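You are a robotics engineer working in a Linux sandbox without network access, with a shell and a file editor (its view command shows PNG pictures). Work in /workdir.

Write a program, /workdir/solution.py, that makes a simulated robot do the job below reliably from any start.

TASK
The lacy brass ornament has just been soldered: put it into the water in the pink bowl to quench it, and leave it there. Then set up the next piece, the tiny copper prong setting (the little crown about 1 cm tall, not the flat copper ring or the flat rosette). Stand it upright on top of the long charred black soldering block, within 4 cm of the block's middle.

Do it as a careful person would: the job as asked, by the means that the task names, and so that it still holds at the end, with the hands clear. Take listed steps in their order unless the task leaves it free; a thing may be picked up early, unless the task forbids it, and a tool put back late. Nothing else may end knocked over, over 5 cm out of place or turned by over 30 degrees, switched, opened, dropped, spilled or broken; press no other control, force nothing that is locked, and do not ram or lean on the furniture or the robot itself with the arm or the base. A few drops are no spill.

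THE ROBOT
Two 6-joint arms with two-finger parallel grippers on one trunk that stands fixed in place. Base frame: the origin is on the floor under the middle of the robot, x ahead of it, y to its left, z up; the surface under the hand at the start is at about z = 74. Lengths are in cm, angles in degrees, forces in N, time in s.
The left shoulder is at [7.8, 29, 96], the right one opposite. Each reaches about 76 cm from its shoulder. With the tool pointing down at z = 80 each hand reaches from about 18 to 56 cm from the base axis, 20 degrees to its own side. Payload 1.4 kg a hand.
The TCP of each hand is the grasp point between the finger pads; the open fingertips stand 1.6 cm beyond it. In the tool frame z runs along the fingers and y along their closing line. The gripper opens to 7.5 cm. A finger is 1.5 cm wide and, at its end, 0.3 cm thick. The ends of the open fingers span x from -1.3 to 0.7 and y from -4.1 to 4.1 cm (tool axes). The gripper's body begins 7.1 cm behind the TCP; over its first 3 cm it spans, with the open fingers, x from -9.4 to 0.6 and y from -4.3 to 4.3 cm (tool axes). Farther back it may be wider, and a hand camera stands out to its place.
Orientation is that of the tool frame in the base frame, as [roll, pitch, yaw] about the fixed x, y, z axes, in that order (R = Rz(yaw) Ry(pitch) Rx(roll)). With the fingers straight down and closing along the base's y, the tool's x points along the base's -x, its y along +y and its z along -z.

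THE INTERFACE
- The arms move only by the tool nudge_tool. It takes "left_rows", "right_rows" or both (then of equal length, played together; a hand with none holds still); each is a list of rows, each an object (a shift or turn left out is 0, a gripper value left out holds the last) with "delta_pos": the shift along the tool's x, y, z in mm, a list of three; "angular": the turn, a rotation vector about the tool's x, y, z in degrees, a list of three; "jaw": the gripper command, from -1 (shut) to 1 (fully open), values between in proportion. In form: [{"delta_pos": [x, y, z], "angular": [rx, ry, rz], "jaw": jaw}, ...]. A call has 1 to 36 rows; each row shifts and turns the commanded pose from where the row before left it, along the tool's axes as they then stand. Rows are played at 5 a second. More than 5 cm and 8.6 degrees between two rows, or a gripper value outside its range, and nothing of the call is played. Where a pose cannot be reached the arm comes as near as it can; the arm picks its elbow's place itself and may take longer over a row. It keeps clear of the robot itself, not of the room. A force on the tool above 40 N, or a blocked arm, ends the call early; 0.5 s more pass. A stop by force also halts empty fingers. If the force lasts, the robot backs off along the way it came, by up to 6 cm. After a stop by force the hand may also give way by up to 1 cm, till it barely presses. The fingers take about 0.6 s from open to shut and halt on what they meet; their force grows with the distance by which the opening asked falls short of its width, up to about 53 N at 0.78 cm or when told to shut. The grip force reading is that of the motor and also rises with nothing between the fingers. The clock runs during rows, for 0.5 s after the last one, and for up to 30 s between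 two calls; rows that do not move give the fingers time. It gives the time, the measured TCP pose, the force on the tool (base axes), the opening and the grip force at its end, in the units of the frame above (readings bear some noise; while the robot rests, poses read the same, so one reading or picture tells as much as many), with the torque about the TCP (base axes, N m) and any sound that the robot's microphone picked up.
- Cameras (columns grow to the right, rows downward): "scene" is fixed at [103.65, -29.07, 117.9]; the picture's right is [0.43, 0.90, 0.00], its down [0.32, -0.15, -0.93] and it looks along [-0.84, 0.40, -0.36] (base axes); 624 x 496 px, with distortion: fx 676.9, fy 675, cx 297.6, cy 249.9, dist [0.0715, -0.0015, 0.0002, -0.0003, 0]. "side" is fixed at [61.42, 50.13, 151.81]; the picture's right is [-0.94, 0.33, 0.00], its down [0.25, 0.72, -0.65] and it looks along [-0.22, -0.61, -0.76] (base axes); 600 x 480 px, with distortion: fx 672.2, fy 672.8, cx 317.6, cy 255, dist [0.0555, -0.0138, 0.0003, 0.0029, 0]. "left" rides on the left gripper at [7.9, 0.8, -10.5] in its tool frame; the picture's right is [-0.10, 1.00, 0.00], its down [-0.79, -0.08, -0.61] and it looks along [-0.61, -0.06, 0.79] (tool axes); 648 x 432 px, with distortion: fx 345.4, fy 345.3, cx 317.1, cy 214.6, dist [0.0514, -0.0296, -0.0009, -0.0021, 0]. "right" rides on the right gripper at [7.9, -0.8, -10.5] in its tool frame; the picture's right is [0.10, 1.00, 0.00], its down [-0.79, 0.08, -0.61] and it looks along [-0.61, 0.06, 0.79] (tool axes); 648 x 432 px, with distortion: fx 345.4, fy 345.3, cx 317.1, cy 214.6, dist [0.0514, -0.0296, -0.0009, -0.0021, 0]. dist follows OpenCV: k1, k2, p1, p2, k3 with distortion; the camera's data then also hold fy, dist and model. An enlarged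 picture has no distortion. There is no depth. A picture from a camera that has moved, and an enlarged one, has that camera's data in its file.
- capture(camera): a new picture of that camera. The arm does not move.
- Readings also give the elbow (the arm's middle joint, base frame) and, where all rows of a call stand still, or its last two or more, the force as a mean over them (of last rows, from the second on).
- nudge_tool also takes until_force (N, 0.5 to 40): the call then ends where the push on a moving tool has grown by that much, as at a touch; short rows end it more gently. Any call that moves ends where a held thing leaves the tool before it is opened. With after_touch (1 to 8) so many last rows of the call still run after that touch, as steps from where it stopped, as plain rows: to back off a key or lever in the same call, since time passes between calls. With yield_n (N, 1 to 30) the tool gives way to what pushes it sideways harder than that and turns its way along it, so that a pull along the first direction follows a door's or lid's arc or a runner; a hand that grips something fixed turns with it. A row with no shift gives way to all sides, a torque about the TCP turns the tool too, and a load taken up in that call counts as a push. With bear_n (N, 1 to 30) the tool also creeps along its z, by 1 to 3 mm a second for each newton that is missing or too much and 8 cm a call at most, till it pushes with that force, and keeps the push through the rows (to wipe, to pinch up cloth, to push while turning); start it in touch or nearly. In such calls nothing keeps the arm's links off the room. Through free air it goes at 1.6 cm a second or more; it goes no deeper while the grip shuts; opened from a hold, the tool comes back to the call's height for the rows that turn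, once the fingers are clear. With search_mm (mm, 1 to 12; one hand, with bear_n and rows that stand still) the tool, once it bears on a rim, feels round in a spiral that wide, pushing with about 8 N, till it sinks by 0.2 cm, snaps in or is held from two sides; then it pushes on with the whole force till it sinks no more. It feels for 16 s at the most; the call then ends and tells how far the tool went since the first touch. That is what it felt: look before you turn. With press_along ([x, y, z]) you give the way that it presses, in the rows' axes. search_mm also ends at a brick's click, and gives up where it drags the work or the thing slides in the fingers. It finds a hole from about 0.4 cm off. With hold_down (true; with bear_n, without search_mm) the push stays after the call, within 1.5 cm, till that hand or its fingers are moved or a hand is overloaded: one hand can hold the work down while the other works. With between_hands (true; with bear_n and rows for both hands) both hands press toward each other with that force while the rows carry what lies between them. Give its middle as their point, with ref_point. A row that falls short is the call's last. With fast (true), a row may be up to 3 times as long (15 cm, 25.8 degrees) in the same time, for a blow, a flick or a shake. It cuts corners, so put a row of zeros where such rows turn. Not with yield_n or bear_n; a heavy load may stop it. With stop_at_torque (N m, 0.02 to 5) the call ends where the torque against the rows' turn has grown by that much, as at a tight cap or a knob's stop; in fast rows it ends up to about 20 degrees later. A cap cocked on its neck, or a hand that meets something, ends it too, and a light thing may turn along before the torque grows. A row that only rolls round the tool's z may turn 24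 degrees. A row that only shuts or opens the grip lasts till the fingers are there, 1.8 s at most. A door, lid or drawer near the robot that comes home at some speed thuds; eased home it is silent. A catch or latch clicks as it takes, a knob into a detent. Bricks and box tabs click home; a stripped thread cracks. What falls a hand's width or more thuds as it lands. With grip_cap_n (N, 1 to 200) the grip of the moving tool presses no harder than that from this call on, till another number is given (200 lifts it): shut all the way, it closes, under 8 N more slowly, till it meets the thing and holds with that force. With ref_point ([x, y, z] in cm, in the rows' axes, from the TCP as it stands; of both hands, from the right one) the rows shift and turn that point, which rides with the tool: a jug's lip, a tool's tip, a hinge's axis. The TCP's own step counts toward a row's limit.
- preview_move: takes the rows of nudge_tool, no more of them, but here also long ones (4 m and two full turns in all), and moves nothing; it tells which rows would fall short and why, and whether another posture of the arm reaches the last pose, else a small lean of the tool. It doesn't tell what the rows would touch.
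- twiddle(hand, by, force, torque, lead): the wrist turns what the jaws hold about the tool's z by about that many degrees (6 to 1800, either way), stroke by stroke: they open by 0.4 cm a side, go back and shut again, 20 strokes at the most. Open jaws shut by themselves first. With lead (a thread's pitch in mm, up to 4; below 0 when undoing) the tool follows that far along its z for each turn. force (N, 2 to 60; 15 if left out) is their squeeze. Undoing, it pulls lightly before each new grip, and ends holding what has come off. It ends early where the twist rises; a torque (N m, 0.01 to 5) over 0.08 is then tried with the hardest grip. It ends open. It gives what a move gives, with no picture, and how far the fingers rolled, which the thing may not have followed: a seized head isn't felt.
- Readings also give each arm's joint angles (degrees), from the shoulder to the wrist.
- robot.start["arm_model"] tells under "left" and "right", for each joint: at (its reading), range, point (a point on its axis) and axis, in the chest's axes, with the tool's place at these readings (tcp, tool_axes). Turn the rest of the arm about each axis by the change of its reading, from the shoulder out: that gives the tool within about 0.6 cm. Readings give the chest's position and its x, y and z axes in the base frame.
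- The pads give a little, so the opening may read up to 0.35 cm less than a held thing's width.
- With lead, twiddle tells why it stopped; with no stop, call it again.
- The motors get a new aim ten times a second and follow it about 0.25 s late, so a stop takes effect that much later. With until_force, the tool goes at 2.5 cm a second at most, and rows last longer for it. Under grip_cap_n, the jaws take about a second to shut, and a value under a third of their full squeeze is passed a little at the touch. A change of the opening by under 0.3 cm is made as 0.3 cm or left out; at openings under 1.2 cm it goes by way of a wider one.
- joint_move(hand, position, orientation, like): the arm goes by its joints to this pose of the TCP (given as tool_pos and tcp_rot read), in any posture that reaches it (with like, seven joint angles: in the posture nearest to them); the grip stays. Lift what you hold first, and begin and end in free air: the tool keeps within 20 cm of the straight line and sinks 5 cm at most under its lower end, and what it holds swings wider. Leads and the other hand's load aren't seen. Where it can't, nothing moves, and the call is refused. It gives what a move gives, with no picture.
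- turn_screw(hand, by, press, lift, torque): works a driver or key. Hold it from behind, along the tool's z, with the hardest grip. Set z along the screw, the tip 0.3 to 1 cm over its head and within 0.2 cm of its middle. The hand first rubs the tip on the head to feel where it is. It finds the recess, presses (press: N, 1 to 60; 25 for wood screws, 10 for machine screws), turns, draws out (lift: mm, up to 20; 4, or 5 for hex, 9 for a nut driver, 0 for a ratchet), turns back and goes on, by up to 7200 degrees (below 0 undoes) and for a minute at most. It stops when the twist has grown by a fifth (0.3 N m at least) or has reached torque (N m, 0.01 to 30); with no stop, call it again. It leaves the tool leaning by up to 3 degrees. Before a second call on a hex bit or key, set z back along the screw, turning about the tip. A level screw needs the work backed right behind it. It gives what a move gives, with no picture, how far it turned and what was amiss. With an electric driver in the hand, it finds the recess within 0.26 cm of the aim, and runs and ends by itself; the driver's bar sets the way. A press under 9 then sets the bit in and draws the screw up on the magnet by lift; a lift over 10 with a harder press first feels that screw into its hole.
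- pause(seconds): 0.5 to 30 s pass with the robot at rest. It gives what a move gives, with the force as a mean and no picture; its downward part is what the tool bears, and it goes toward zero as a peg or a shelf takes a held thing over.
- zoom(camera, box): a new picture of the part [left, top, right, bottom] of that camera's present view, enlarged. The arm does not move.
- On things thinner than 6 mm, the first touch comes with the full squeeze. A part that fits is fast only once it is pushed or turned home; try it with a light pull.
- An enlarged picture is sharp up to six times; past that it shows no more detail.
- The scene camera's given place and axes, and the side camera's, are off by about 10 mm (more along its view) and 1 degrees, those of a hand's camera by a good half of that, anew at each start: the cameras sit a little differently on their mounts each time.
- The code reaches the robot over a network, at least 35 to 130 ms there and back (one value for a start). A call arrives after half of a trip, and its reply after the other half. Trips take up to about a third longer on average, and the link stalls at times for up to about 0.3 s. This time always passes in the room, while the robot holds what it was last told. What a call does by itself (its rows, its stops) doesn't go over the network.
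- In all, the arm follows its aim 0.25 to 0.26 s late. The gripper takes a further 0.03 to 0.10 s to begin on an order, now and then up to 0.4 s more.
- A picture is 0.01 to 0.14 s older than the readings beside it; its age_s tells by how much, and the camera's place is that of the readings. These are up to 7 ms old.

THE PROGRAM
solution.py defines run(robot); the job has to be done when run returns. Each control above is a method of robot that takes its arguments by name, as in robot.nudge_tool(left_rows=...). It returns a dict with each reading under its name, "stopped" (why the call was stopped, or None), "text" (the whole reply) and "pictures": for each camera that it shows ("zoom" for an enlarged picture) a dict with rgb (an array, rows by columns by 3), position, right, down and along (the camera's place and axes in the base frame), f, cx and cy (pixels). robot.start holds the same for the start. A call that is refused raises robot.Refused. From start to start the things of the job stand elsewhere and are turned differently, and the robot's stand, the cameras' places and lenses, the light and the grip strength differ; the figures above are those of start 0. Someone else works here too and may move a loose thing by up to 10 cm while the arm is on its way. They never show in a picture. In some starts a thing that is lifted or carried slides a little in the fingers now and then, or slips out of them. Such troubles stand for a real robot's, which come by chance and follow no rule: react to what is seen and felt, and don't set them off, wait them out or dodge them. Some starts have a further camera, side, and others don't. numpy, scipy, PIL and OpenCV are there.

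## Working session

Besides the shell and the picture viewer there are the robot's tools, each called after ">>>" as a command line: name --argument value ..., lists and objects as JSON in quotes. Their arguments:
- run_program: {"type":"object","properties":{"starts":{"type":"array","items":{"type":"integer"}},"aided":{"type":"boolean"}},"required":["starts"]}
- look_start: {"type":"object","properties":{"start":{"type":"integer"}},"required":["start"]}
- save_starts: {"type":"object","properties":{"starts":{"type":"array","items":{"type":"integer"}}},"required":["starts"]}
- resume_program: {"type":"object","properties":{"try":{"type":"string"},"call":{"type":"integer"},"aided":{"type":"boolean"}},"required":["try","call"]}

Start 0 reads:
clock: 0.0
left_tool_pos: [30.13, 14.48, 98.8]
left_tcp_rot: [179.7, 0.3, 179.8]
left_ft_force: [-0.4, 0.6, 1.0]
left_wrist_torque: [-0.05, 0.01, 0.02]
left_gripper_width: 7.5
left_finger_force: 0.2
left_joint angles: [28.8, 11.4, 0.0, 90.1, 78.3, 90.4, 28.6]
left_elbow: [12.31, 26.48, 121.89]
right_tool_pos: [30.92, -13.45, 99.12]
right_tcp_rot: [179.7, 1.2, -179.9]
right_ft_force: [-1.0, 0.2, 0.7]
right_wrist_torque: [-0.01, -0.02, 0.04]
right_gripper_width: 7.5
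right_finger_force: 0.1
right_joint angles: [29.6, 13.1, 0.0, 87.2, 78.5, 90.3, 29.5]
right_elbow: [12.88, -26.0, 121.71]
chest position: [0.01, 0.01, 96.0]
chest axes: [[1.0, -0.0002, 0.0], [0.0002, 1.0, 0.0], [0.0, 0.0, 1.0]]
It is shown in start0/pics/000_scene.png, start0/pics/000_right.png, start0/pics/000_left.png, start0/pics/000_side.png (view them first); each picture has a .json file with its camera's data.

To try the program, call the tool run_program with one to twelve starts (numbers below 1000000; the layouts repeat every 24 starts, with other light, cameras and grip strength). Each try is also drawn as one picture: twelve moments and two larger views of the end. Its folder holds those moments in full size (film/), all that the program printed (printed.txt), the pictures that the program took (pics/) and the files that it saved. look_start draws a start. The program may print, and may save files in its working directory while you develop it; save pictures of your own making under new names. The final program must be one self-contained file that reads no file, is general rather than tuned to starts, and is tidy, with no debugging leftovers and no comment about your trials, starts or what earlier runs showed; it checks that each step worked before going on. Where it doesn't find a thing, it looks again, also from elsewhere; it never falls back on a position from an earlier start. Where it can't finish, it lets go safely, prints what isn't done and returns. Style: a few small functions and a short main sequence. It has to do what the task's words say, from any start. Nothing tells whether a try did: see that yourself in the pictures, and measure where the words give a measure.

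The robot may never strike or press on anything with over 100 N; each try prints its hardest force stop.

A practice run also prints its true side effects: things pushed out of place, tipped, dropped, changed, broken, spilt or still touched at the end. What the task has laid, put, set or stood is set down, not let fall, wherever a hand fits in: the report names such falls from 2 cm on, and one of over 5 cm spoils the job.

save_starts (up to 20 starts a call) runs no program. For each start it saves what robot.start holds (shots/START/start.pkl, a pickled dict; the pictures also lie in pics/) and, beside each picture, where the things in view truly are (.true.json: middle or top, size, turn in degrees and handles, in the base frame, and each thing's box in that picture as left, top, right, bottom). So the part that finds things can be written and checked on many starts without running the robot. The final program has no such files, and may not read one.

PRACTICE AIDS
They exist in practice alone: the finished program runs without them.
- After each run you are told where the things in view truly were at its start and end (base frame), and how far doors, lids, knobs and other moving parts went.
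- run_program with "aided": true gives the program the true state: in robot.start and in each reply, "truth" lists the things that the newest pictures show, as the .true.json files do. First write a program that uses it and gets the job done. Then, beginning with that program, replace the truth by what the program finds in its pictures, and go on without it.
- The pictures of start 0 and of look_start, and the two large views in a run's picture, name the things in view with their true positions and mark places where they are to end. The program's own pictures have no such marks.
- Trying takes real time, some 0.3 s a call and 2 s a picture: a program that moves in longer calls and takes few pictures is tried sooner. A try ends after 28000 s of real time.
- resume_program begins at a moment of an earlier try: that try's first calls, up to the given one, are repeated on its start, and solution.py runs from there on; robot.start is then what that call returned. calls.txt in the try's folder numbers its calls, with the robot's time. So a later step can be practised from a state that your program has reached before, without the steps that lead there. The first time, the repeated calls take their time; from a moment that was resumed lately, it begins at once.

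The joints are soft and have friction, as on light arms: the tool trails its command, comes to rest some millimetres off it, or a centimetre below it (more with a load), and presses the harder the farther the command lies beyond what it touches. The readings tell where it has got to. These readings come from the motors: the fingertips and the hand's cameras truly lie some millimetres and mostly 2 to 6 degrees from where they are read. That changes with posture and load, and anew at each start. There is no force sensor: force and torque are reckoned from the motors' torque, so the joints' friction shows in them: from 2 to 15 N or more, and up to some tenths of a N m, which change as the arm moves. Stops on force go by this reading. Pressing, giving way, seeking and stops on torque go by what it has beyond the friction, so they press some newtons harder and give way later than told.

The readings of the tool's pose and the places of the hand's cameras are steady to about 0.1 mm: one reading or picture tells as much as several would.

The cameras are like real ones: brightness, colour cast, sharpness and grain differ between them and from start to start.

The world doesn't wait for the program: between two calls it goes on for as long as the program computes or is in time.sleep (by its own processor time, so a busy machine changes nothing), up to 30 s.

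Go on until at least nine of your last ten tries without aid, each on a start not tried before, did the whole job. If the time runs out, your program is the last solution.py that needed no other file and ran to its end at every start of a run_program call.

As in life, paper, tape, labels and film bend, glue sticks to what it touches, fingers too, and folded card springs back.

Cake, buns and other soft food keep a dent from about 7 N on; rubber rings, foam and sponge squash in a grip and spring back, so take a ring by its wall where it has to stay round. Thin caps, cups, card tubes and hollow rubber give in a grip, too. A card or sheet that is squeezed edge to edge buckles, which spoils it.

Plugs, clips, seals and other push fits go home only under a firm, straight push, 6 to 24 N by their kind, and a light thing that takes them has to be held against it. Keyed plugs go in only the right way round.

```bash
cd /workdir; ls -laR . | head -50; cat start0/pics/*.json; nproc; python3 -V
```

```text
.:
total 16
drwxr-xr-x  4 agent agent 4096 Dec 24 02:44 .
drwxr-xr-x 22 root  root  4096 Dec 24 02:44 ..
drwxr-xr-x  2 agent agent 4096 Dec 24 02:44 pics
drwxr-xr-x  3 agent agent 4096 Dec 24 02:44 start0

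./pics:
total 8
drwxr-xr-x 2 agent agent 4096 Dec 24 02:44 .
drwxr-xr-x 4 agent agent 4096 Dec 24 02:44 ..

./start0:
total 12
drwxr-xr-x 3 agent agent 4096 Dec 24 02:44 .
drwxr-xr-x 4 agent agent 4096 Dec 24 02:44 ..
drwxr-xr-x 2 agent agent 4096 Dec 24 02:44 pics

./start0/pics:
total 1616
drwxr-xr-x 2 agent agent   4096 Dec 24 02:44 .
drwxr-xr-x 3 agent agent   4096 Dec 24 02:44 ..
-rw-r--r-- 1 agent agent    273 Jan  1  1970 000_left.json
-rw-r--r-- 1 agent agent 334671 Jan  1  1970 000_left.png
-rw-r--r-- 1 agent agent    274 Jan  1  1970 000_right.json
-rw-r--r-- 1 agent agent 427587 Jan  1  1970 000_right.png
-rw-r--r-- 1 agent agent    274 Jan  1  1970 000_scene.json
-rw-r--r-- 1 agent agent 448185 Jan  1  1970 000_scene.png
-rw-r--r-- 1 agent agent    273 Jan  1  1970 000_side.json
-rw-r--r-- 1 agent agent 410661 Jan  1  1970 000_side.png
{"position": [22.08, 15.2, 109.12], "right": [0.1001, 0.995, 0.008], "down": [0.784, -0.0838, 0.6151], "along": [0.6127, -0.0554, -0.7884], "f": 345.4, "cx": 317.1, "cy": 214.6, "fy": 345.3, "dist": [0.0514, -0.0296, -0.0009, -0.0021, 0], "model": "radial", "age_s": 0.046}{"position": [22.84, -14.32, 109.38], "right": [-0.0993, 0.995, 0.005], "down": [0.7734, 0.0741, 0.6295], "along": [0.6261, 0.0664, -0.777], "f": 345.4, "cx": 317.1, "cy": 214.6, "fy": 345.3, "dist": [0.0514, -0.0296, -0.0009, -0.0021, 0], "model": "radial", "age_s": 0.046}{"position": [103.65, -29.07, 117.9], "right": [0.4256, 0.9049, 0.0], "down": [0.3238, -0.1523, -0.9338], "along": [-0.845, 0.3974, -0.3579], "f": 676.9, "cx": 297.6, "cy": 249.9, "fy": 675.0, "dist": [0.0715, -0.0015, 0.0002, -0.0003, 0], "model": "radial", "age_s": 0.038}{"position": [61.42, 50.13, 151.81], "right": [-0.9428, 0.3334, 0.0], "down": [0.254, 0.7183, -0.6477], "along": [-0.2159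, -0.6107, -0.7619], "f": 672.2, "cx": 317.6, "cy": 255.0, "fy": 672.8, "dist": [0.0555, -0.0138, 0.0003, 0.0029, 0], "model": "radial", "age_s": 0.036}2
Python 3.13.15
```

View /workdir/start0/pics/000_scene.png

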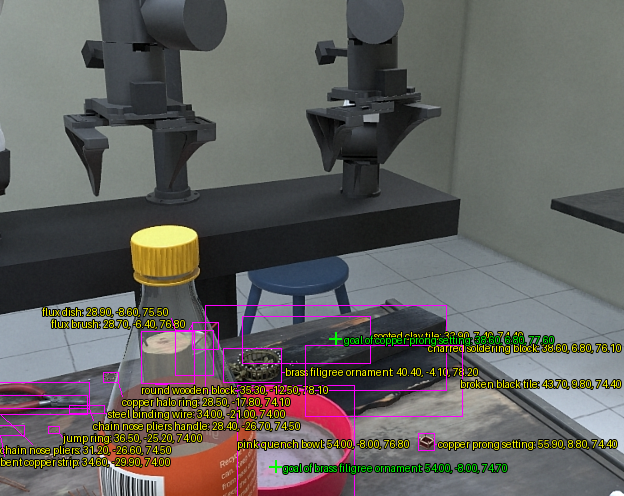

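View /workdir/start0/pics/000_right.png

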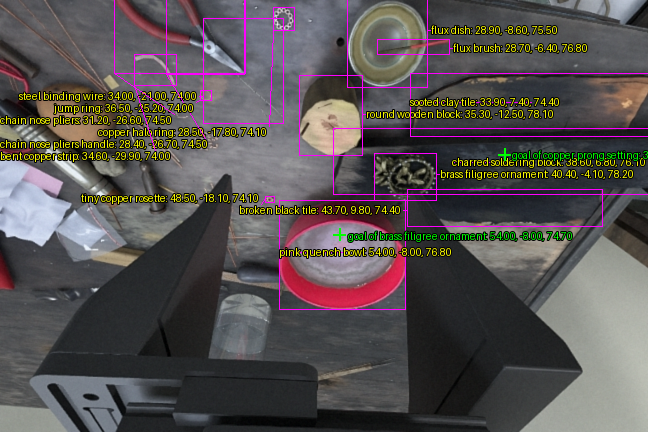

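View /workdir/start0/pics/000_left.png

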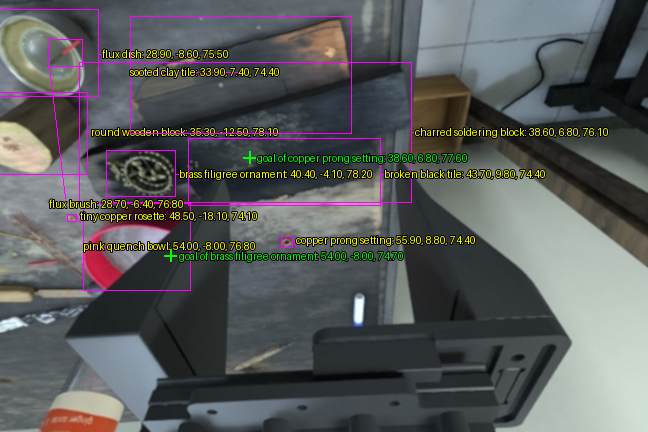

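View /workdir/start0/pics/000_side.png

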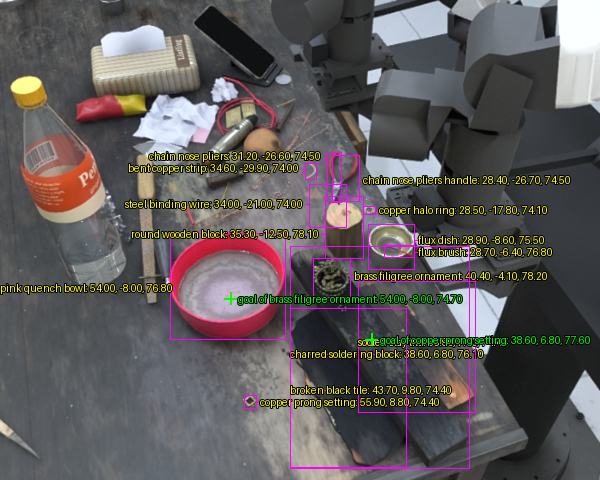

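>>> save_starts --starts '[0,1,2,3,4,5,6,7,8,9,10,11]'

```text
shots/0: start.pkl, pics/000_scene.true.json, pics/000_right.true.json, pics/000_left.true.json, pics/000_side.true.json
shots/1: start.pkl, pics/000_scene.true.json, pics/000_right.true.json, pics/000_left.true.json, pics/000_side.true.json
shots/2: start.pkl, pics/000_scene.true.json, pics/000_right.true.json, pics/000_left.true.json, pics/000_side.true.json
shots/3: start.pkl, pics/000_scene.true.json, pics/000_right.true.json, pics/000_left.true.json, pics/000_side.true.json
shots/4: start.pkl, pics/000_scene.true.json, pics/000_right.true.json, pics/000_left.true.json, pics/000_side.true.json
shots/5: start.pkl, pics/000_scene.true.json, pics/000_right.true.json, pics/000_left.true.json, pics/000_side.true.json
shots/6: start.pkl, pics/000_scene.true.json, pics/000_right.true.json, pics/000_left.true.json, pics/000_side.true.json
shots/7: start.pkl, pics/000_scene.true.json, pics/000_right.true.json, pics/000_left.true.json, pics/000_side.true.json
shots/8: start.pkl, pics/000_scene.true.json, pics/000_right.true.json, pics/000_left.true.json, pics/000_side.true.json
shots/9: start.pkl, pics/000_scene.true.json, pics/000_right.true.json, pics/000_left.true.json, pics/000_side.true.json
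shots/10: start.pkl, pics/000_scene.true.json, pics/000_right.true.json, pics/000_left.true.json, pics/000_side.true.json
shots/11: start.pkl, pics/000_scene.true.json, pics/000_right.true.json, pics/000_left.true.json, pics/000_side.true.json
```

```bash
cd /workdir; ls -R shots/0 shots/1; cat shots/0/pics/000_side.true.json; echo; python3 -c "
import pickle
s=pickle.load(open('shots/0/start.pkl','rb'))
for k,v in s.items():
    if k=='pictures':
        for c,p in v.items(): print(c,{a:(b if a!='rgb' else b.shape) for a,b in p.items()})
    else: print(k,':',v)
"
```

```text
shots/0:
pics
start.pkl

shots/0/pics:
000_left.json
000_left.png
000_left.true.json
000_right.json
000_right.png
000_right.true.json
000_scene.json
000_scene.png
000_scene.true.json
000_side.json
000_side.png
000_side.true.json

shots/1:
pics
start.pkl

shots/1/pics:
000_left.json
000_left.png
000_left.true.json
000_right.json
000_right.png
000_right.true.json
000_scene.json
000_scene.png
000_scene.true.json
000_side.json
000_side.png
000_side.true.json
{"time_s": 0.0, "things": [{"name": "brass filigree ornament", "centre": [40.4, -4.1, 78.2], "size": [6.4, 4.9, 1.8], "yaw": -90.0, "tilt": 0, "foot_top_z": [77.3, 79.1], "box": [313, 258, 350, 297]}, {"name": "pink quench bowl", "centre": [54.0, -8.0, 76.8], "size": [15.8, 15.4, 5.6], "yaw": -90.0, "tilt": 0, "foot_top_z": [74.0, 79.6], "box": [170, 233, 285, 339]}, {"name": "copper prong setting", "centre": [55.9, 8.8, 74.4], "size": [1.1, 1.1, 0.9], "yaw": -159.0, "tilt": 0, "foot_top_z": [74.0, 74.9], "box": [244, 395, 256, 408]}, {"name": "charred soldering block", "centre": [38.6, 6.8, 76.1], "size": [35.3, 11.7, 2.5], "yaw": -90.0, "tilt": 0, "foot_top_z": [74.9, 77.4], "box": [290, 246, 469, 468]}, {"name": "round wooden block", "centre":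 [35.3, -12.5, 78.1], "size": [5.6, 5.3, 8.2], "yaw": -90.0, "tilt": 0, "foot_top_z": [74.0, 82.2], "box": [325, 196, 363, 258]}, {"name": "flux brush", "centre": [28.7, -6.4, 76.8], "size": [5.2, 2.4, 2.5], "yaw": -91.0, "tilt": 4, "foot_top_z": [75.4, 78.2], "box": [384, 245, 414, 257]}, {"name": "flux dish", "centre": [28.9, -8.6, 75.5], "size": [6.6, 6.6, 3.0], "yaw": -90.0, "tilt": 0, "foot_top_z": [74.0, 77.0], "box": [368, 224, 414, 269]}, {"name": "copper halo ring", "centre": [28.5, -17.8, 74.1], "size": [1.8, 1.8, 0.2], "yaw": -90.0, "tilt": 0, "foot_top_z": [74.0, 74.2], "box": [363, 206, 375, 214]}, {"name": "sooted clay tile", "centre": [33.9, 7.4, 74.4], "size": [22.4, 10.5, 0.9], "yaw": -90.0, "tilt": 0, "foot_top_z": [74.0, 74.9], "box": [358, 281, 475, 412]}, {"name": "steel binding wire", "centre": [34.0, -21.0, 74.0], "size": [7.7, 9.0, 0.1], "yaw": -90.0, "tilt": 0, "foot_top_z": [74.0, 74.1], "box": [309, 184, 346, 227]}, {"name": "chain nose pliers handle", "centre": [28.4, -26.7, 74.5], "moves": "turns", "axis": [0.0, 0.0, -1.0], "pivot": [31.7, -24.4, 74.5], "now": 0.0, "shut_open": [0.0, 35.0], "box": [332, 155, 359, 201]}, {"name": "jump ring", "centre": [36.5, -25.2, 74.0], "size": [1.1, 1.1, 0.1], "yaw": -90.0, "tilt": 0, "foot_top_z": [74.0, 74.1]}, {"name": "broken black tile", "centre": [43.7, 9.8, 74.4], "size": [23.8, 9.6, 0.9], "yaw": -90.0, "tilt": 0, "foot_top_z": [74.0, 74.9], "box": [290, 308, 406, 467]}, {"name": "chain nose pliers", "centre": [31.2, -26.6, 74.5], "size": [10.9, 4.8, 1.0], "yaw": -90.0, "tilt": 0, "foot_top_z": [74.0, 75.0], "box": [327, 152, 341, 202]}, {"name": "bent copper strip", "centre": [34.6, -29.9, 74.0], "size": [3.6, 2.6, 0.1], "yaw": -90.0, "tilt": 0, "foot_top_z": [74.0, 74.1], "box": [305, 163, 316, 179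]}, {"name": "tiny copper rosette", "centre": [48.5, -18.1, 74.1], "size": [0.9, 0.9, 0.2], "yaw": -90.0, "tilt": 0, "foot_top_z": [74.0, 74.2]}]}
stopped : None
text : clock: 0.0
left_tool_pos: [30.13, 14.48, 98.8]
left_tcp_rot: [179.7, 0.3, 179.8]
left_ft_force: [-0.4, 0.6, 1.0]
left_wrist_torque: [-0.05, 0.01, 0.02]
left_gripper_width: 7.5
left_finger_force: 0.2
left_joint angles: [28.8, 11.4, 0.0, 90.1, 78.3, 90.4, 28.6]
left_elbow: [12.31, 26.48, 121.89]
right_tool_pos: [30.92, -13.45, 99.12]
right_tcp_rot: [179.7, 1.2, -179.9]
right_ft_force: [-1.0, 0.2, 0.7]
right_wrist_torque: [-0.01, -0.02, 0.04]
right_gripper_width: 7.5
right_finger_force: 0.1
right_joint angles: [29.6, 13.1, 0.0, 87.2, 78.5, 90.3, 29.5]
right_elbow: [12.88, -26.0, 121.71]
chest position: [0.01, 0.01, 96.0]
chest axes: [[1.0, -0.0002, 0.0], [0.0002, 1.0, 0.0], [0.0, 0.0, 1.0]]
clock : 0.0
left_tool_pos : [30.13, 14.48, 98.8]
left_tcp_rot : [179.7, 0.3, 179.8]
left_ft_force : [-0.4, 0.6, 1.0]
left_wrist_torque : [-0.05, 0.01, 0.02]
left_gripper_width : 7.5
left_finger_force : 0.2
left_joint angles : [28.8, 11.4, 0.0, 90.1, 78.3, 90.4, 28.6]
left_elbow : [12.31, 26.48, 121.89]
right_tool_pos : [30.92, -13.45, 99.12]
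right_tcp_rot : [179.7, 1.2, -179.9]
right_ft_force : [-1.0, 0.2, 0.7]
right_wrist_torque : [-0.01, -0.02, 0.04]
right_gripper_width : 7.5
right_finger_force : 0.1
right_joint angles : [29.6, 13.1, 0.0, 87.2, 78.5, 90.3, 29.5]
right_elbow : [12.88, -26.0, 121.71]
chest position : [0.01, 0.01, 96.0]
chest axes : [[1.0, -0.0002, 0.0], [0.0002, 1.0, 0.0], [0.0, 0.0, 1.0]]
scene {'position': array([103.65, -29.07, 117.9 ]), 'right': array([0.4256, 0.9049, 0.    ]), 'down': array([ 0.3238, -0.1523, -0.9338]), 'along': array([-0.845 ,  0.3974, -0.3579]), 'f': 676.9, 'cx': 297.6, 'cy': 249.9, 'fy': 675.0, 'dist': array([ 0.0715, -0.0015,  0.0002, -0.0003,  0.    ]), 'model': 'radial', 'age_s': 0.038, 'rgb': (496, 624, 3)}
right {'position': array([ 22.84, -14.32, 109.38]), 'right': array([-0.0993,  0.995 ,  0.005 ]), 'down': array([0.7734, 0.0741, 0.6295]), 'along': array([ 0.6261,  0.0664, -0.777 ]), 'f': 345.4, 'cx': 317.1, 'cy': 214.6, 'fy': 345.3, 'dist': array([ 0.0514, -0.0296, -0.0009, -0.0021,  0.    ]), 'model': 'radial', 'age_s': 0.046, 'rgb': (432, 648, 3)}
left {'position': array([ 22.08,  15.2 , 109.12]), 'right': array([0.1001, 0.995 , 0.008 ]), 'down': array([ 0.784 , -0.0838,  0.6151]), 'along': array([ 0.6127, -0.0554, -0.7884]), 'f': 345.4, 'cx': 317.1, 'cy': 214.6, 'fy': 345.3, 'dist': array([ 0.0514, -0.0296, -0.0009, -0.0021,  0.    ]), 'model': 'radial', 'age_s': 0.046, 'rgb': (432, 648, 3)}
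side {'position': array([ 61.42,  50.13, 151.81]), 'right': array([-0.9428,  0.3334,  0.    ]), 'down': array([ 0.254 ,  0.7183, -0.6477]), 'along': array([-0.2159, -0.6107, -0.7619]), 'f': 672.2, 'cx': 317.6, 'cy': 255.0, 'fy': 672.8, 'dist': array([ 0.0555, -0.0138,  0.0003,  0.0029,  0.    ]), 'model': 'radial', 'age_s': 0.036, 'rgb': (480, 600, 3)}
arm_model : {'left': {'at': [28.78, 11.45, 0.0, 90.13, 78.35, 90.43, 28.6], 'range': [[-148.0, 173.0], [-88.0, 118.0], [0.0, 0.0], [2.0, 175.0], [-88.0, 88.0], [2.0, 178.0], [-118.0, 118.0]], 'point': [[6.0, 30.0, -4.09], [7.75, 29.03, 0.0], [7.75, 29.03, 0.0], [12.34, 26.51, 25.87], [34.44, 14.38, 26.84], [37.91, 12.47, 19.44], [34.46, 14.39, 15.91]], 'axis': [[0.0, 0.0, -1.0], [0.4815, 0.8765, 0.0], [0.0, 0.0, 0.0], [0.4815, 0.8765, 0.0], [0.4815, 0.8765, 0.0], [0.8765, -0.4815, 0.0013], [-0.0048, -0.0059, 1.0]], 'slides': [False, False, False, False, False, False, False], 'tcp': [30.13, 14.49, 2.79], 'tool_axes': [[-1.0, 0.0031, -0.0048], [0.0031, 1.0, 0.0059], [0.0048, 0.0059, -1.0]]}, 'right': {'at': [29.63, 13.12, 0.0, 87.16, 78.48, 90.34, 29.54], 'range': [[-148.0, 173.0], [-88.0, 118.0], [0.0, 0.0], [2.0, 175.0], [-88.0, 88.0], [2.0, 178.0], [-118.0, 118.0]], 'point': [[6.0, -30.0, -4.09], [7.74, -29.01, 0.0], [7.74, -29.01, 0.0], [12.94, -26.05, 25.71], [34.83, -13.6, 27.25], [38.4, -11.57, 19.93], [35.05, -13.5, 16.32]], 'axis': [[0.0, 0.0, 1.0], [-0.4945, 0.8692, 0.0], [0.0, 0.0, 0.0], [-0.4945, 0.8692, 0.0], [-0.4945, 0.8692, 0.0], [-0.869, -0.4944, -0.0217], [0.0218, 0.0056, -0.9997]], 'slides': [False, False, False, False, False, False, False], 'tcp': [30.93, -13.43, 3.13], 'tool_axes': [[-0.9998, -0.0015, -0.0218], [-0.0016, 1.0, 0.0055], [0.0218, 0.0056, -0.9997]]}}
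```

>>> save_starts --starts '[12,13,14,15,16,17,18,19,20,21,22,23]'

```text
shots/12: start.pkl, pics/000_scene.true.json, pics/000_right.true.json, pics/000_left.true.json, pics/000_side.true.json
shots/13: start.pkl, pics/000_scene.true.json, pics/000_right.true.json, pics/000_left.true.json, pics/000_side.true.json
shots/14: start.pkl, pics/000_scene.true.json, pics/000_right.true.json, pics/000_left.true.json, pics/000_side.true.json
shots/15: start.pkl, pics/000_scene.true.json, pics/000_right.true.json, pics/000_left.true.json, pics/000_side.true.json
shots/16: start.pkl, pics/000_scene.true.json, pics/000_right.true.json, pics/000_left.true.json, pics/000_side.true.json
shots/17: start.pkl, pics/000_scene.true.json, pics/000_right.true.json, pics/000_left.true.json, pics/000_side.true.json
shots/18: start.pkl, pics/000_scene.true.json, pics/000_right.true.json, pics/000_left.true.json, pics/000_side.true.json
shots/19: start.pkl, pics/000_scene.true.json, pics/000_right.true.json, pics/000_left.true.json, pics/000_side.true.json
shots/20: start.pkl, pics/000_scene.true.json, pics/000_right.true.json, pics/000_left.true.json, pics/000_side.true.json
shots/21: start.pkl, pics/000_scene.true.json, pics/000_right.true.json, pics/000_left.true.json, pics/000_side.true.json
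shots/22: start.pkl, pics/000_scene.true.json, pics/000_right.true.json, pics/000_left.true.json, pics/000_side.true.json
shots/23: start.pkl, pics/000_scene.true.json, pics/000_right.true.json, pics/000_left.true.json, pics/000_side.true.json
```

```bash
cd /workdir; mkdir -p dev; cat > dev/lay.py <<'E'
import json,glob,pickle,sys
import numpy as np
def truth(s):
    T={}
    for f in glob.glob(f'/workdir/shots/{s}/pics/*.true.json'):
        for t in json.load(open(f))['things']: T[t['name']]=t
    return T
if __name__=='__main__':
  for s in range(24):
    T=truth(s); st=pickle.load(open(f'shots/{s}/start.pkl','rb'))
    print(s, list(st['pictures']), st['left_tool_pos'], st['right_tool_pos'], st['chest position'])
    for n in ['brass filigree ornament','pink quench bowl','copper prong setting','charred soldering block','round wooden block']:
        t=T.get(n)
        print('    ',n, None if t is None else (t['centre'],t['size'],t['yaw'],t['tilt'],t['foot_top_z']))
E
python3 dev/lay.py
```

```text
0 ['scene', 'right', 'left', 'side'] [30.13, 14.48, 98.8] [30.92, -13.45, 99.12] [0.01, 0.01, 96.0]
     brass filigree ornament ([40.4, -4.1, 78.2], [6.4, 4.9, 1.8], -90.0, 0, [77.3, 79.1])
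     pink quench bowl ([54.0, -8.0, 76.8], [15.8, 15.4, 5.6], -90.0, 0, [74.0, 79.6])
     copper prong setting ([55.9, 8.8, 74.4], [1.1, 1.1, 0.9], -159.0, 0, [74.0, 74.9])
     charred soldering block ([38.6, 6.8, 76.1], [35.3, 11.7, 2.5], -90.0, 0, [74.9, 77.4])
     round wooden block ([35.3, -12.5, 78.1], [5.6, 5.3, 8.2], -90.0, 0, [74.0, 82.2])
1 ['scene', 'right', 'left', 'side'] [30.0, 14.45, 98.82] [31.13, -11.79, 98.79] [0.0, -0.0, 96.0]
     brass filigree ornament ([40.4, 0.9, 78.2], [6.4, 4.9, 1.8], -90.0, 0, [77.3, 79.1])
     pink quench bowl ([54.0, -3.0, 76.8], [15.8, 15.4, 5.6], -90.0, 0, [74.0, 79.6])
     copper prong setting ([51.1, 8.5, 74.4], [1.1, 1.1, 0.9], 119.0, 0, [74.0, 74.9])
     charred soldering block ([38.6, 11.8, 76.1], [35.3, 11.7, 2.5], -90.0, 0, [74.9, 77.4])
     round wooden block ([35.3, -7.5, 78.1], [5.6, 5.3, 8.2], -90.0, 0, [74.0, 82.2])
2 ['scene', 'right', 'left', 'side'] [30.72, 12.74, 98.76] [31.12, -11.95, 98.68] [-0.01, 0.0, 96.0]
     brass filigree ornament ([45.4, -4.1, 78.2], [6.4, 4.9, 1.8], -90.0, 0, [77.3, 79.1])
     pink quench bowl ([59.0, -8.0, 76.8], [15.8, 15.4, 5.6], -90.0, 0, [74.0, 79.6])
     copper prong setting ([57.3, 8.9, 74.4], [1.1, 1.1, 0.9], -136.0, 0, [74.0, 74.9])
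     charred soldering block ([43.6, 6.8, 76.1], [35.3, 11.7, 2.5], -90.0, 0, [74.9, 77.4])
     round wooden block ([40.3, -12.5, 78.1], [5.6, 5.3, 8.2], -90.0, 0, [74.0, 82.2])
3 ['scene', 'right', 'left', 'side'] [30.29, 14.01, 98.86] [26.0, -8.37, 98.82] [-0.01, -0.0, 95.99]
     brass filigree ornament ([40.4, -4.1, 78.2], [6.4, 4.9, 1.8], -90.0, 0, [77.3, 79.1])
     pink quench bowl ([54.0, -8.0, 76.8], [15.8, 15.4, 5.6], -90.0, 0, [74.0, 79.6])
     copper prong setting ([55.0, 9.9, 74.4], [1.1, 1.1, 0.9], 176.0, 0, [74.0, 74.9])
     charred soldering block ([38.6, 6.8, 76.1], [35.3, 11.7, 2.5], -90.0, 0, [74.9, 77.4])
     round wooden block ([35.3, -12.5, 78.1], [5.6, 5.3, 8.2], -90.0, 0, [74.0, 82.2])
4 ['scene', 'right', 'left', 'side'] [27.74, 18.76, 100.84] [27.56, -44.36, 98.46] [0.01, -0.0, 95.99]
     brass filigree ornament ([35.3, -3.5, 78.2], [6.4, 4.9, 1.8], 82.0, 0, [77.3, 79.1])
     pink quench bowl ([49.0, -8.0, 76.8], [15.8, 15.4, 5.6], -90.0, 0, [74.0, 79.6])
     copper prong setting ([47.3, 19.7, 74.4], [1.1, 1.1, 0.9], -158.0, 0, [74.0, 74.9])
     charred soldering block ([33.6, 6.8, 76.1], [35.3, 11.7, 2.5], -90.0, 0, [74.9, 77.4])
     round wooden block None
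5 ['scene', 'right', 'left', 'side'] [25.74, 9.11, 102.16] [24.93, -10.9, 101.62] [0.0, 0.0, 96.0]
     brass filigree ornament ([45.4, -4.1, 78.2], [6.4, 4.9, 1.8], -90.0, 0, [77.3, 79.1])
     pink quench bowl ([59.0, -8.0, 76.8], [15.8, 15.4, 5.6], -90.0, 0, [74.0, 79.6])
     copper prong setting ([59.3, 8.1, 74.4], [1.1, 1.1, 0.9], -54.0, 0, [74.0, 74.9])
     charred soldering block ([43.6, 6.8, 76.1], [35.3, 11.7, 2.5], -90.0, 0, [74.9, 77.4])
     round wooden block ([40.3, -12.5, 78.1], [5.6, 5.3, 8.2], -90.0, 0, [74.0, 82.2])
6 ['scene', 'right', 'left', 'side'] [29.55, 15.46, 98.81] [27.02, -44.93, 98.46] [0.01, 0.01, 96.01]
     brass filigree ornament ([40.4, -4.1, 78.2], [6.4, 4.9, 1.8], -90.0, 0, [77.3, 79.1])
     pink quench bowl ([54.0, -8.0, 76.8], [15.8, 15.4, 5.6], -90.0, 0, [74.0, 79.6])
     copper prong setting ([52.1, 16.2, 74.4], [1.1, 1.1, 0.9], 144.0, 0, [74.0, 74.9])
     charred soldering block ([38.6, 6.8, 76.1], [35.3, 11.7, 2.5], -90.0, 0, [74.9, 77.4])
     round wooden block None
7 ['scene', 'right', 'left', 'side'] [26.36, 7.93, 101.4] [28.43, -17.49, 101.02] [0.01, -0.01, 95.99]
     brass filigree ornament ([35.4, -9.1, 78.2], [6.4, 4.9, 1.8], -90.0, 0, [77.3, 79.1])
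     pink quench bowl ([49.0, -13.0, 76.8], [15.8, 15.4, 5.6], -90.0, 0, [74.0, 79.6])
     copper prong setting ([49.3, 4.1, 74.4], [1.1, 1.1, 0.9], 86.0, 0, [74.0, 74.9])
     charred soldering block ([33.6, 1.8, 76.1], [35.3, 11.7, 2.5], -90.0, 0, [74.9, 77.4])
     round wooden block ([30.3, -17.5, 78.1], [5.6, 5.3, 8.2], -90.0, 0, [74.0, 82.2])
8 ['scene', 'right', 'left', 'side'] [33.62, 20.84, 98.8] [25.13, -10.73, 101.89] [-0.0, 0.01, 96.0]
     brass filigree ornament ([35.4, -4.1, 78.2], [6.4, 4.9, 1.8], -90.0, 0, [77.3, 79.1])
     pink quench bowl ([49.0, -8.0, 76.8], [15.8, 15.4, 5.6], -90.0, 0, [74.0, 79.6])
     copper prong setting ([51.3, 18.0, 74.4], [1.1, 1.1, 0.9], 84.0, 0, [74.0, 74.9])
     charred soldering block ([33.6, 6.8, 76.1], [35.3, 11.7, 2.5], -90.0, 0, [74.9, 77.4])
     round wooden block ([30.3, -12.5, 78.1], [5.6, 5.3, 8.2], -90.0, 0, [74.0, 82.2])
9 ['scene', 'right', 'left', 'side'] [30.7, 12.7, 98.82] [30.17, -13.96, 98.76] [0.02, -0.0, 96.0]
     brass filigree ornament ([40.4, -9.1, 78.2], [6.4, 4.9, 1.8], -90.0, 0, [77.3, 79.1])
     pink quench bowl ([54.0, -13.0, 76.8], [15.8, 15.4, 5.6], -90.0, 0, [74.0, 79.6])
     copper prong setting ([56.7, 5.8, 74.4], [1.1, 1.1, 0.9], -104.0, 0, [74.0, 74.9])
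     charred soldering block ([38.6, 1.8, 76.1], [35.3, 11.7, 2.5], -90.0, 0, [74.9, 77.4])
     round wooden block ([35.3, -17.5, 78.1], [5.6, 5.3, 8.2], -90.0, 0, [74.0, 82.2])
10 ['scene', 'right', 'left', 'side'] [30.89, 12.78, 98.82] [26.26, -7.48, 101.7] [-0.0, 0.0, 96.01]
     brass filigree ornament ([35.4, -4.0, 78.2], [6.4, 4.9, 1.8], -90.0, 0, [77.3, 79.1])
     pink quench bowl ([49.0, -8.0, 76.8], [15.8, 15.4, 5.6], -90.0, 0, [74.0, 79.6])
     copper prong setting ([59.0, 14.9, 74.4], [1.1, 1.1, 0.9], -22.0, 0, [74.0, 74.9])
     charred soldering block ([33.6, 6.8, 76.1], [35.3, 11.7, 2.5], -90.0, 0, [74.9, 77.4])
     round wooden block ([30.3, -12.5, 78.1], [5.6, 5.3, 8.2], -90.0, 0, [74.0, 82.2])
11 ['scene', 'right', 'left', 'side'] [31.01, 12.14, 98.85] [31.56, -11.0, 98.76] [-0.01, -0.02, 95.99]
     brass filigree ornament ([40.4, -4.0, 78.2], [6.4, 4.9, 1.8], -90.0, 0, [77.3, 79.1])
     pink quench bowl ([54.0, -8.0, 76.8], [15.8, 15.4, 5.6], -90.0, 0, [74.0, 79.6])
     copper prong setting ([61.9, 16.4, 74.4], [1.1, 1.1, 0.9], 16.0, 0, [74.0, 74.9])
     charred soldering block ([38.6, 6.8, 76.1], [35.3, 11.7, 2.5], -90.0, 0, [74.9, 77.4])
     round wooden block ([35.3, -12.5, 78.1], [5.6, 5.3, 8.2], -90.0, 0, [74.0, 82.2])
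12 ['scene', 'right', 'left', 'side'] [31.1, 11.73, 98.83] [30.95, -12.23, 98.83] [-0.01, -0.01, 96.01]
     brass filigree ornament ([40.4, -9.1, 78.2], [6.4, 4.9, 1.8], -90.0, 0, [77.3, 79.1])
     pink quench bowl ([54.0, -13.0, 76.8], [15.8, 15.4, 5.6], -90.0, 0, [74.0, 79.6])
     copper prong setting ([51.2, 10.3, 74.4], [1.1, 1.1, 0.9], 0.0, 0, [74.0, 74.9])
     charred soldering block ([38.6, 1.8, 76.1], [35.3, 11.7, 2.5], -90.0, 0, [74.9, 77.4])
     round wooden block ([35.3, -17.5, 78.1], [5.6, 5.3, 8.2], -90.0, 0, [74.0, 82.2])
13 ['scene', 'right', 'left', 'side'] [29.34, 15.84, 98.81] [29.98, -14.39, 102.65] [-0.0, -0.0, 96.0]
     brass filigree ornament ([35.4, -4.1, 78.2], [6.4, 4.9, 1.8], -90.0, 0, [77.3, 79.1])
     pink quench bowl ([49.0, -8.0, 76.8], [15.8, 15.4, 5.6], -90.0, 0, [74.0, 79.6])
     copper prong setting ([51.0, 10.5, 74.4], [1.1, 1.1, 0.9], 176.0, 0, [74.0, 74.9])
     charred soldering block ([33.6, 6.8, 76.1], [35.3, 11.7, 2.5], -90.0, 0, [74.9, 77.4])
     round wooden block ([30.3, -12.5, 78.1], [5.6, 5.3, 8.2], -90.0, 0, [74.0, 82.2])
14 ['scene', 'right', 'left', 'side'] [28.72, 16.96, 98.77] [31.09, -11.82, 98.81] [0.01, 0.01, 95.98]
     brass filigree ornament ([40.8, -3.2, 78.2], [6.4, 4.9, 1.8], 91.0, 0, [77.3, 79.1])
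     pink quench bowl ([54.0, -8.0, 76.8], [15.8, 15.4, 5.6], -90.0, 0, [74.0, 79.6])
     copper prong setting ([59.1, 19.0, 74.4], [1.1, 1.1, 0.9], 12.0, 0, [74.0, 74.9])
     charred soldering block ([38.6, 6.8, 76.1], [35.3, 11.7, 2.5], -90.0, 0, [74.9, 77.4])
     round wooden block ([35.3, -12.5, 78.1], [5.6, 5.3, 8.2], -90.0, 0, [74.0, 82.2])
15 ['scene', 'right', 'left', 'side'] [31.77, 23.25, 98.71] [28.64, -42.44, 98.5] [-0.01, -0.02, 96.0]
     brass filigree ornament ([35.4, 0.9, 78.2], [6.4, 4.9, 1.8], -90.0, 0, [77.3, 79.1])
     pink quench bowl ([49.0, -3.0, 76.8], [15.8, 15.4, 5.6], -90.0, 0, [74.0, 79.6])
     copper prong setting ([59.3, 21.4, 74.4], [1.1, 1.1, 0.9], -179.0, 0, [74.0, 74.9])
     charred soldering block ([33.6, 11.8, 76.1], [35.3, 11.7, 2.5], -90.0, 0, [74.9, 77.4])
     round wooden block None
16 ['scene', 'right', 'left', 'side'] [25.99, 8.2, 102.53] [30.78, -12.86, 98.79] [-0.0, -0.01, 95.99]
     brass filigree ornament ([40.4, -4.1, 78.2], [6.4, 4.9, 1.8], -90.0, 0, [77.3, 79.1])
     pink quench bowl ([54.0, -8.0, 76.8], [15.8, 15.4, 5.6], -90.0, 0, [74.0, 79.6])
     copper prong setting ([58.9, 3.9, 74.4], [1.1, 1.1, 0.9], -163.0, 0, [74.0, 74.9])
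     charred soldering block ([38.6, 6.8, 76.1], [35.3, 11.7, 2.5], -90.0, 0, [74.9, 77.4])
     round wooden block ([35.3, -12.5, 78.1], [5.6, 5.3, 8.2], -90.0, 0, [74.0, 82.2])
17 ['scene', 'right', 'left', 'side'] [30.34, 13.91, 98.78] [31.44, -11.3, 98.79] [-0.0, -0.0, 96.0]
     brass filigree ornament ([35.7, -4.9, 78.2], [6.4, 4.9, 1.8], -98.0, 0, [77.3, 79.1])
     pink quench bowl ([49.0, -8.0, 76.8], [15.8, 15.4, 5.6], -90.0, 0, [74.0, 79.6])
     copper prong setting ([49.5, 17.2, 74.4], [1.1, 1.1, 0.9], -47.0, 0, [74.0, 74.9])
     charred soldering block ([33.6, 6.8, 76.1], [35.3, 11.7, 2.5], -90.0, 0, [74.9, 77.4])
     round wooden block ([30.3, -12.5, 78.1], [5.6, 5.3, 8.2], -90.0, 0, [74.0, 82.2])
18 ['scene', 'right', 'left', 'side'] [30.36, 13.56, 98.78] [30.35, -13.67, 98.83] [0.0, -0.01, 96.0]
     brass filigree ornament ([35.4, -9.1, 78.2], [6.4, 4.9, 1.8], -90.0, 0, [77.3, 79.1])
     pink quench bowl ([49.0, -13.0, 76.8], [15.8, 15.4, 5.6], -90.0, 0, [74.0, 79.6])
     copper prong setting ([52.9, 14.6, 74.4], [1.1, 1.1, 0.9], -169.0, 0, [74.0, 74.9])
     charred soldering block ([33.6, 1.8, 76.1], [35.3, 11.7, 2.5], -90.0, 0, [74.9, 77.4])
     round wooden block ([30.3, -17.5, 78.1], [5.6, 5.3, 8.2], -90.0, 0, [74.0, 82.2])
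19 ['scene', 'right', 'left', 'side'] [30.23, 13.71, 98.79] [29.93, -14.45, 98.74] [-0.01, 0.02, 96.01]
     brass filigree ornament ([35.4, -9.1, 78.2], [6.4, 4.9, 1.8], -90.0, 0, [77.3, 79.1])
     pink quench bowl ([49.0, -13.0, 76.8], [15.8, 15.4, 5.6], -90.0, 0, [74.0, 79.6])
     copper prong setting ([59.0, 9.7, 74.4], [1.1, 1.1, 0.9], 22.0, 0, [74.0, 74.9])
     charred soldering block ([33.6, 1.8, 76.1], [35.3, 11.7, 2.5], -90.0, 0, [74.9, 77.4])
     round wooden block ([30.3, -17.5, 78.1], [5.6, 5.3, 8.2], -90.0, 0, [74.0, 82.2])
20 ['scene', 'right', 'left', 'side'] [30.66, 13.02, 98.85] [30.11, -14.05, 98.76] [-0.01, 0.01, 96.01]
     brass filigree ornament ([40.4, -4.1, 78.2], [6.4, 4.9, 1.8], -90.0, 0, [77.3, 79.1])
     pink quench bowl ([54.0, -8.0, 76.8], [15.8, 15.4, 5.6], -90.0, 0, [74.0, 79.6])
     copper prong setting ([58.3, 14.9, 74.4], [1.1, 1.1, 0.9], 45.0, 0, [74.0, 74.9])
     charred soldering block ([38.6, 6.8, 76.1], [35.3, 11.7, 2.5], -90.0, 0, [74.9, 77.4])
     round wooden block ([35.3, -12.5, 78.1], [5.6, 5.3, 8.2], -90.0, 0, [74.0, 82.2])
21 ['scene', 'right', 'left', 'side'] [29.23, 16.28, 98.8] [30.86, -12.56, 98.81] [-0.02, 0.01, 95.99]
     brass filigree ornament ([35.4, -4.1, 78.2], [6.4, 4.9, 1.8], -90.0, 0, [77.3, 79.1])
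     pink quench bowl ([49.0, -8.0, 76.8], [15.8, 15.4, 5.6], -90.0, 0, [74.0, 79.6])
     copper prong setting ([59.0, 6.1, 74.4], [1.1, 1.1, 0.9], 4.0, 0, [74.0, 74.9])
     charred soldering block ([33.6, 6.8, 76.1], [35.3, 11.7, 2.5], -90.0, 0, [74.9, 77.4])
     round wooden block ([30.3, -12.5, 78.1], [5.6, 5.3, 8.2], -90.0, 0, [74.0, 82.2])
22 ['scene', 'right', 'left', 'side'] [26.32, 7.5, 98.85] [30.85, -13.48, 99.13] [0.0, -0.01, 96.0]
     brass filigree ornament ([35.4, -9.1, 78.2], [6.4, 4.9, 1.8], -90.0, 0, [77.3, 79.1])
     pink quench bowl ([49.0, -13.0, 76.8], [15.8, 15.4, 5.6], -90.0, 0, [74.0, 79.6])
     copper prong setting ([48.3, 6.6, 74.4], [1.1, 1.1, 0.9], -88.0, 0, [74.0, 74.9])
     charred soldering block ([33.6, 1.8, 76.1], [35.3, 11.7, 2.5], -90.0, 0, [74.9, 77.4])
     round wooden block ([30.3, -17.5, 78.1], [5.6, 5.3, 8.2], -90.0, 0, [74.0, 82.2])
23 ['scene', 'right', 'left', 'side'] [26.48, 7.09, 98.8] [33.39, -20.96, 98.79] [-0.0, -0.01, 96.0]
     brass filigree ornament ([35.4, -9.1, 78.2], [6.4, 4.9, 1.8], 15.0, 0, [77.3, 79.1])
     pink quench bowl ([49.0, -13.0, 76.8], [15.8, 15.4, 5.6], -90.0, 0, [74.0, 79.6])
     copper prong setting ([57.5, 1.5, 74.4], [1.1, 1.1, 0.9], -129.0, 0, [74.0, 74.9])
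     charred soldering block ([33.6, 1.8, 76.1], [35.3, 11.7, 2.5], -90.0, 0, [74.9, 77.4])
     round wooden block ([30.3, -17.5, 78.1], [5.6, 5.3, 8.2], -90.0, 0, [74.0, 82.2])
```

```bash
cd /workdir; cat > dev/mont.py <<'E'
import pickle,cv2,numpy as np,sys
def mont(ims,cols,w=None):
    h=max(i.shape[0] for i in ims); W=max(i.shape[1] for i in ims)
    rows=(len(ims)+cols-1)//cols
    M=np.zeros((rows*h,cols*W,3),np.uint8)
    for k,i in enumerate(ims):
        M[k//cols*h:k//cols*h+i.shape[0],k%cols*W:k%cols*W+i.shape[1]]=i
    if w: M=cv2.resize(M,(w,int(M.shape[0]*w/M.shape[1])),interpolation=cv2.INTER_AREA)
    return M
if __name__=='__main__':
  for g in range(6):
    ims=[]
    for s in range(g*4,g*4+4):
        st=pickle.load(open(f'shots/{s}/start.pkl','rb'))
        for c in ['right','left','scene']:
            im=st['pictures'][c]['rgb'][:,:,::-1].copy()
            im=cv2.resize(im,(int(im.shape[1]*432/im.shape[0]),432))
            cv2.putText(im,f'{s} {c}',(5,20),0,0.7,(0,255,0),2)
            ims.append(im)
    cv2.imwrite(f'dev/m{g}.png',mont(ims,3))
E
python3 dev/mont.py
```

```text
(no output)
```

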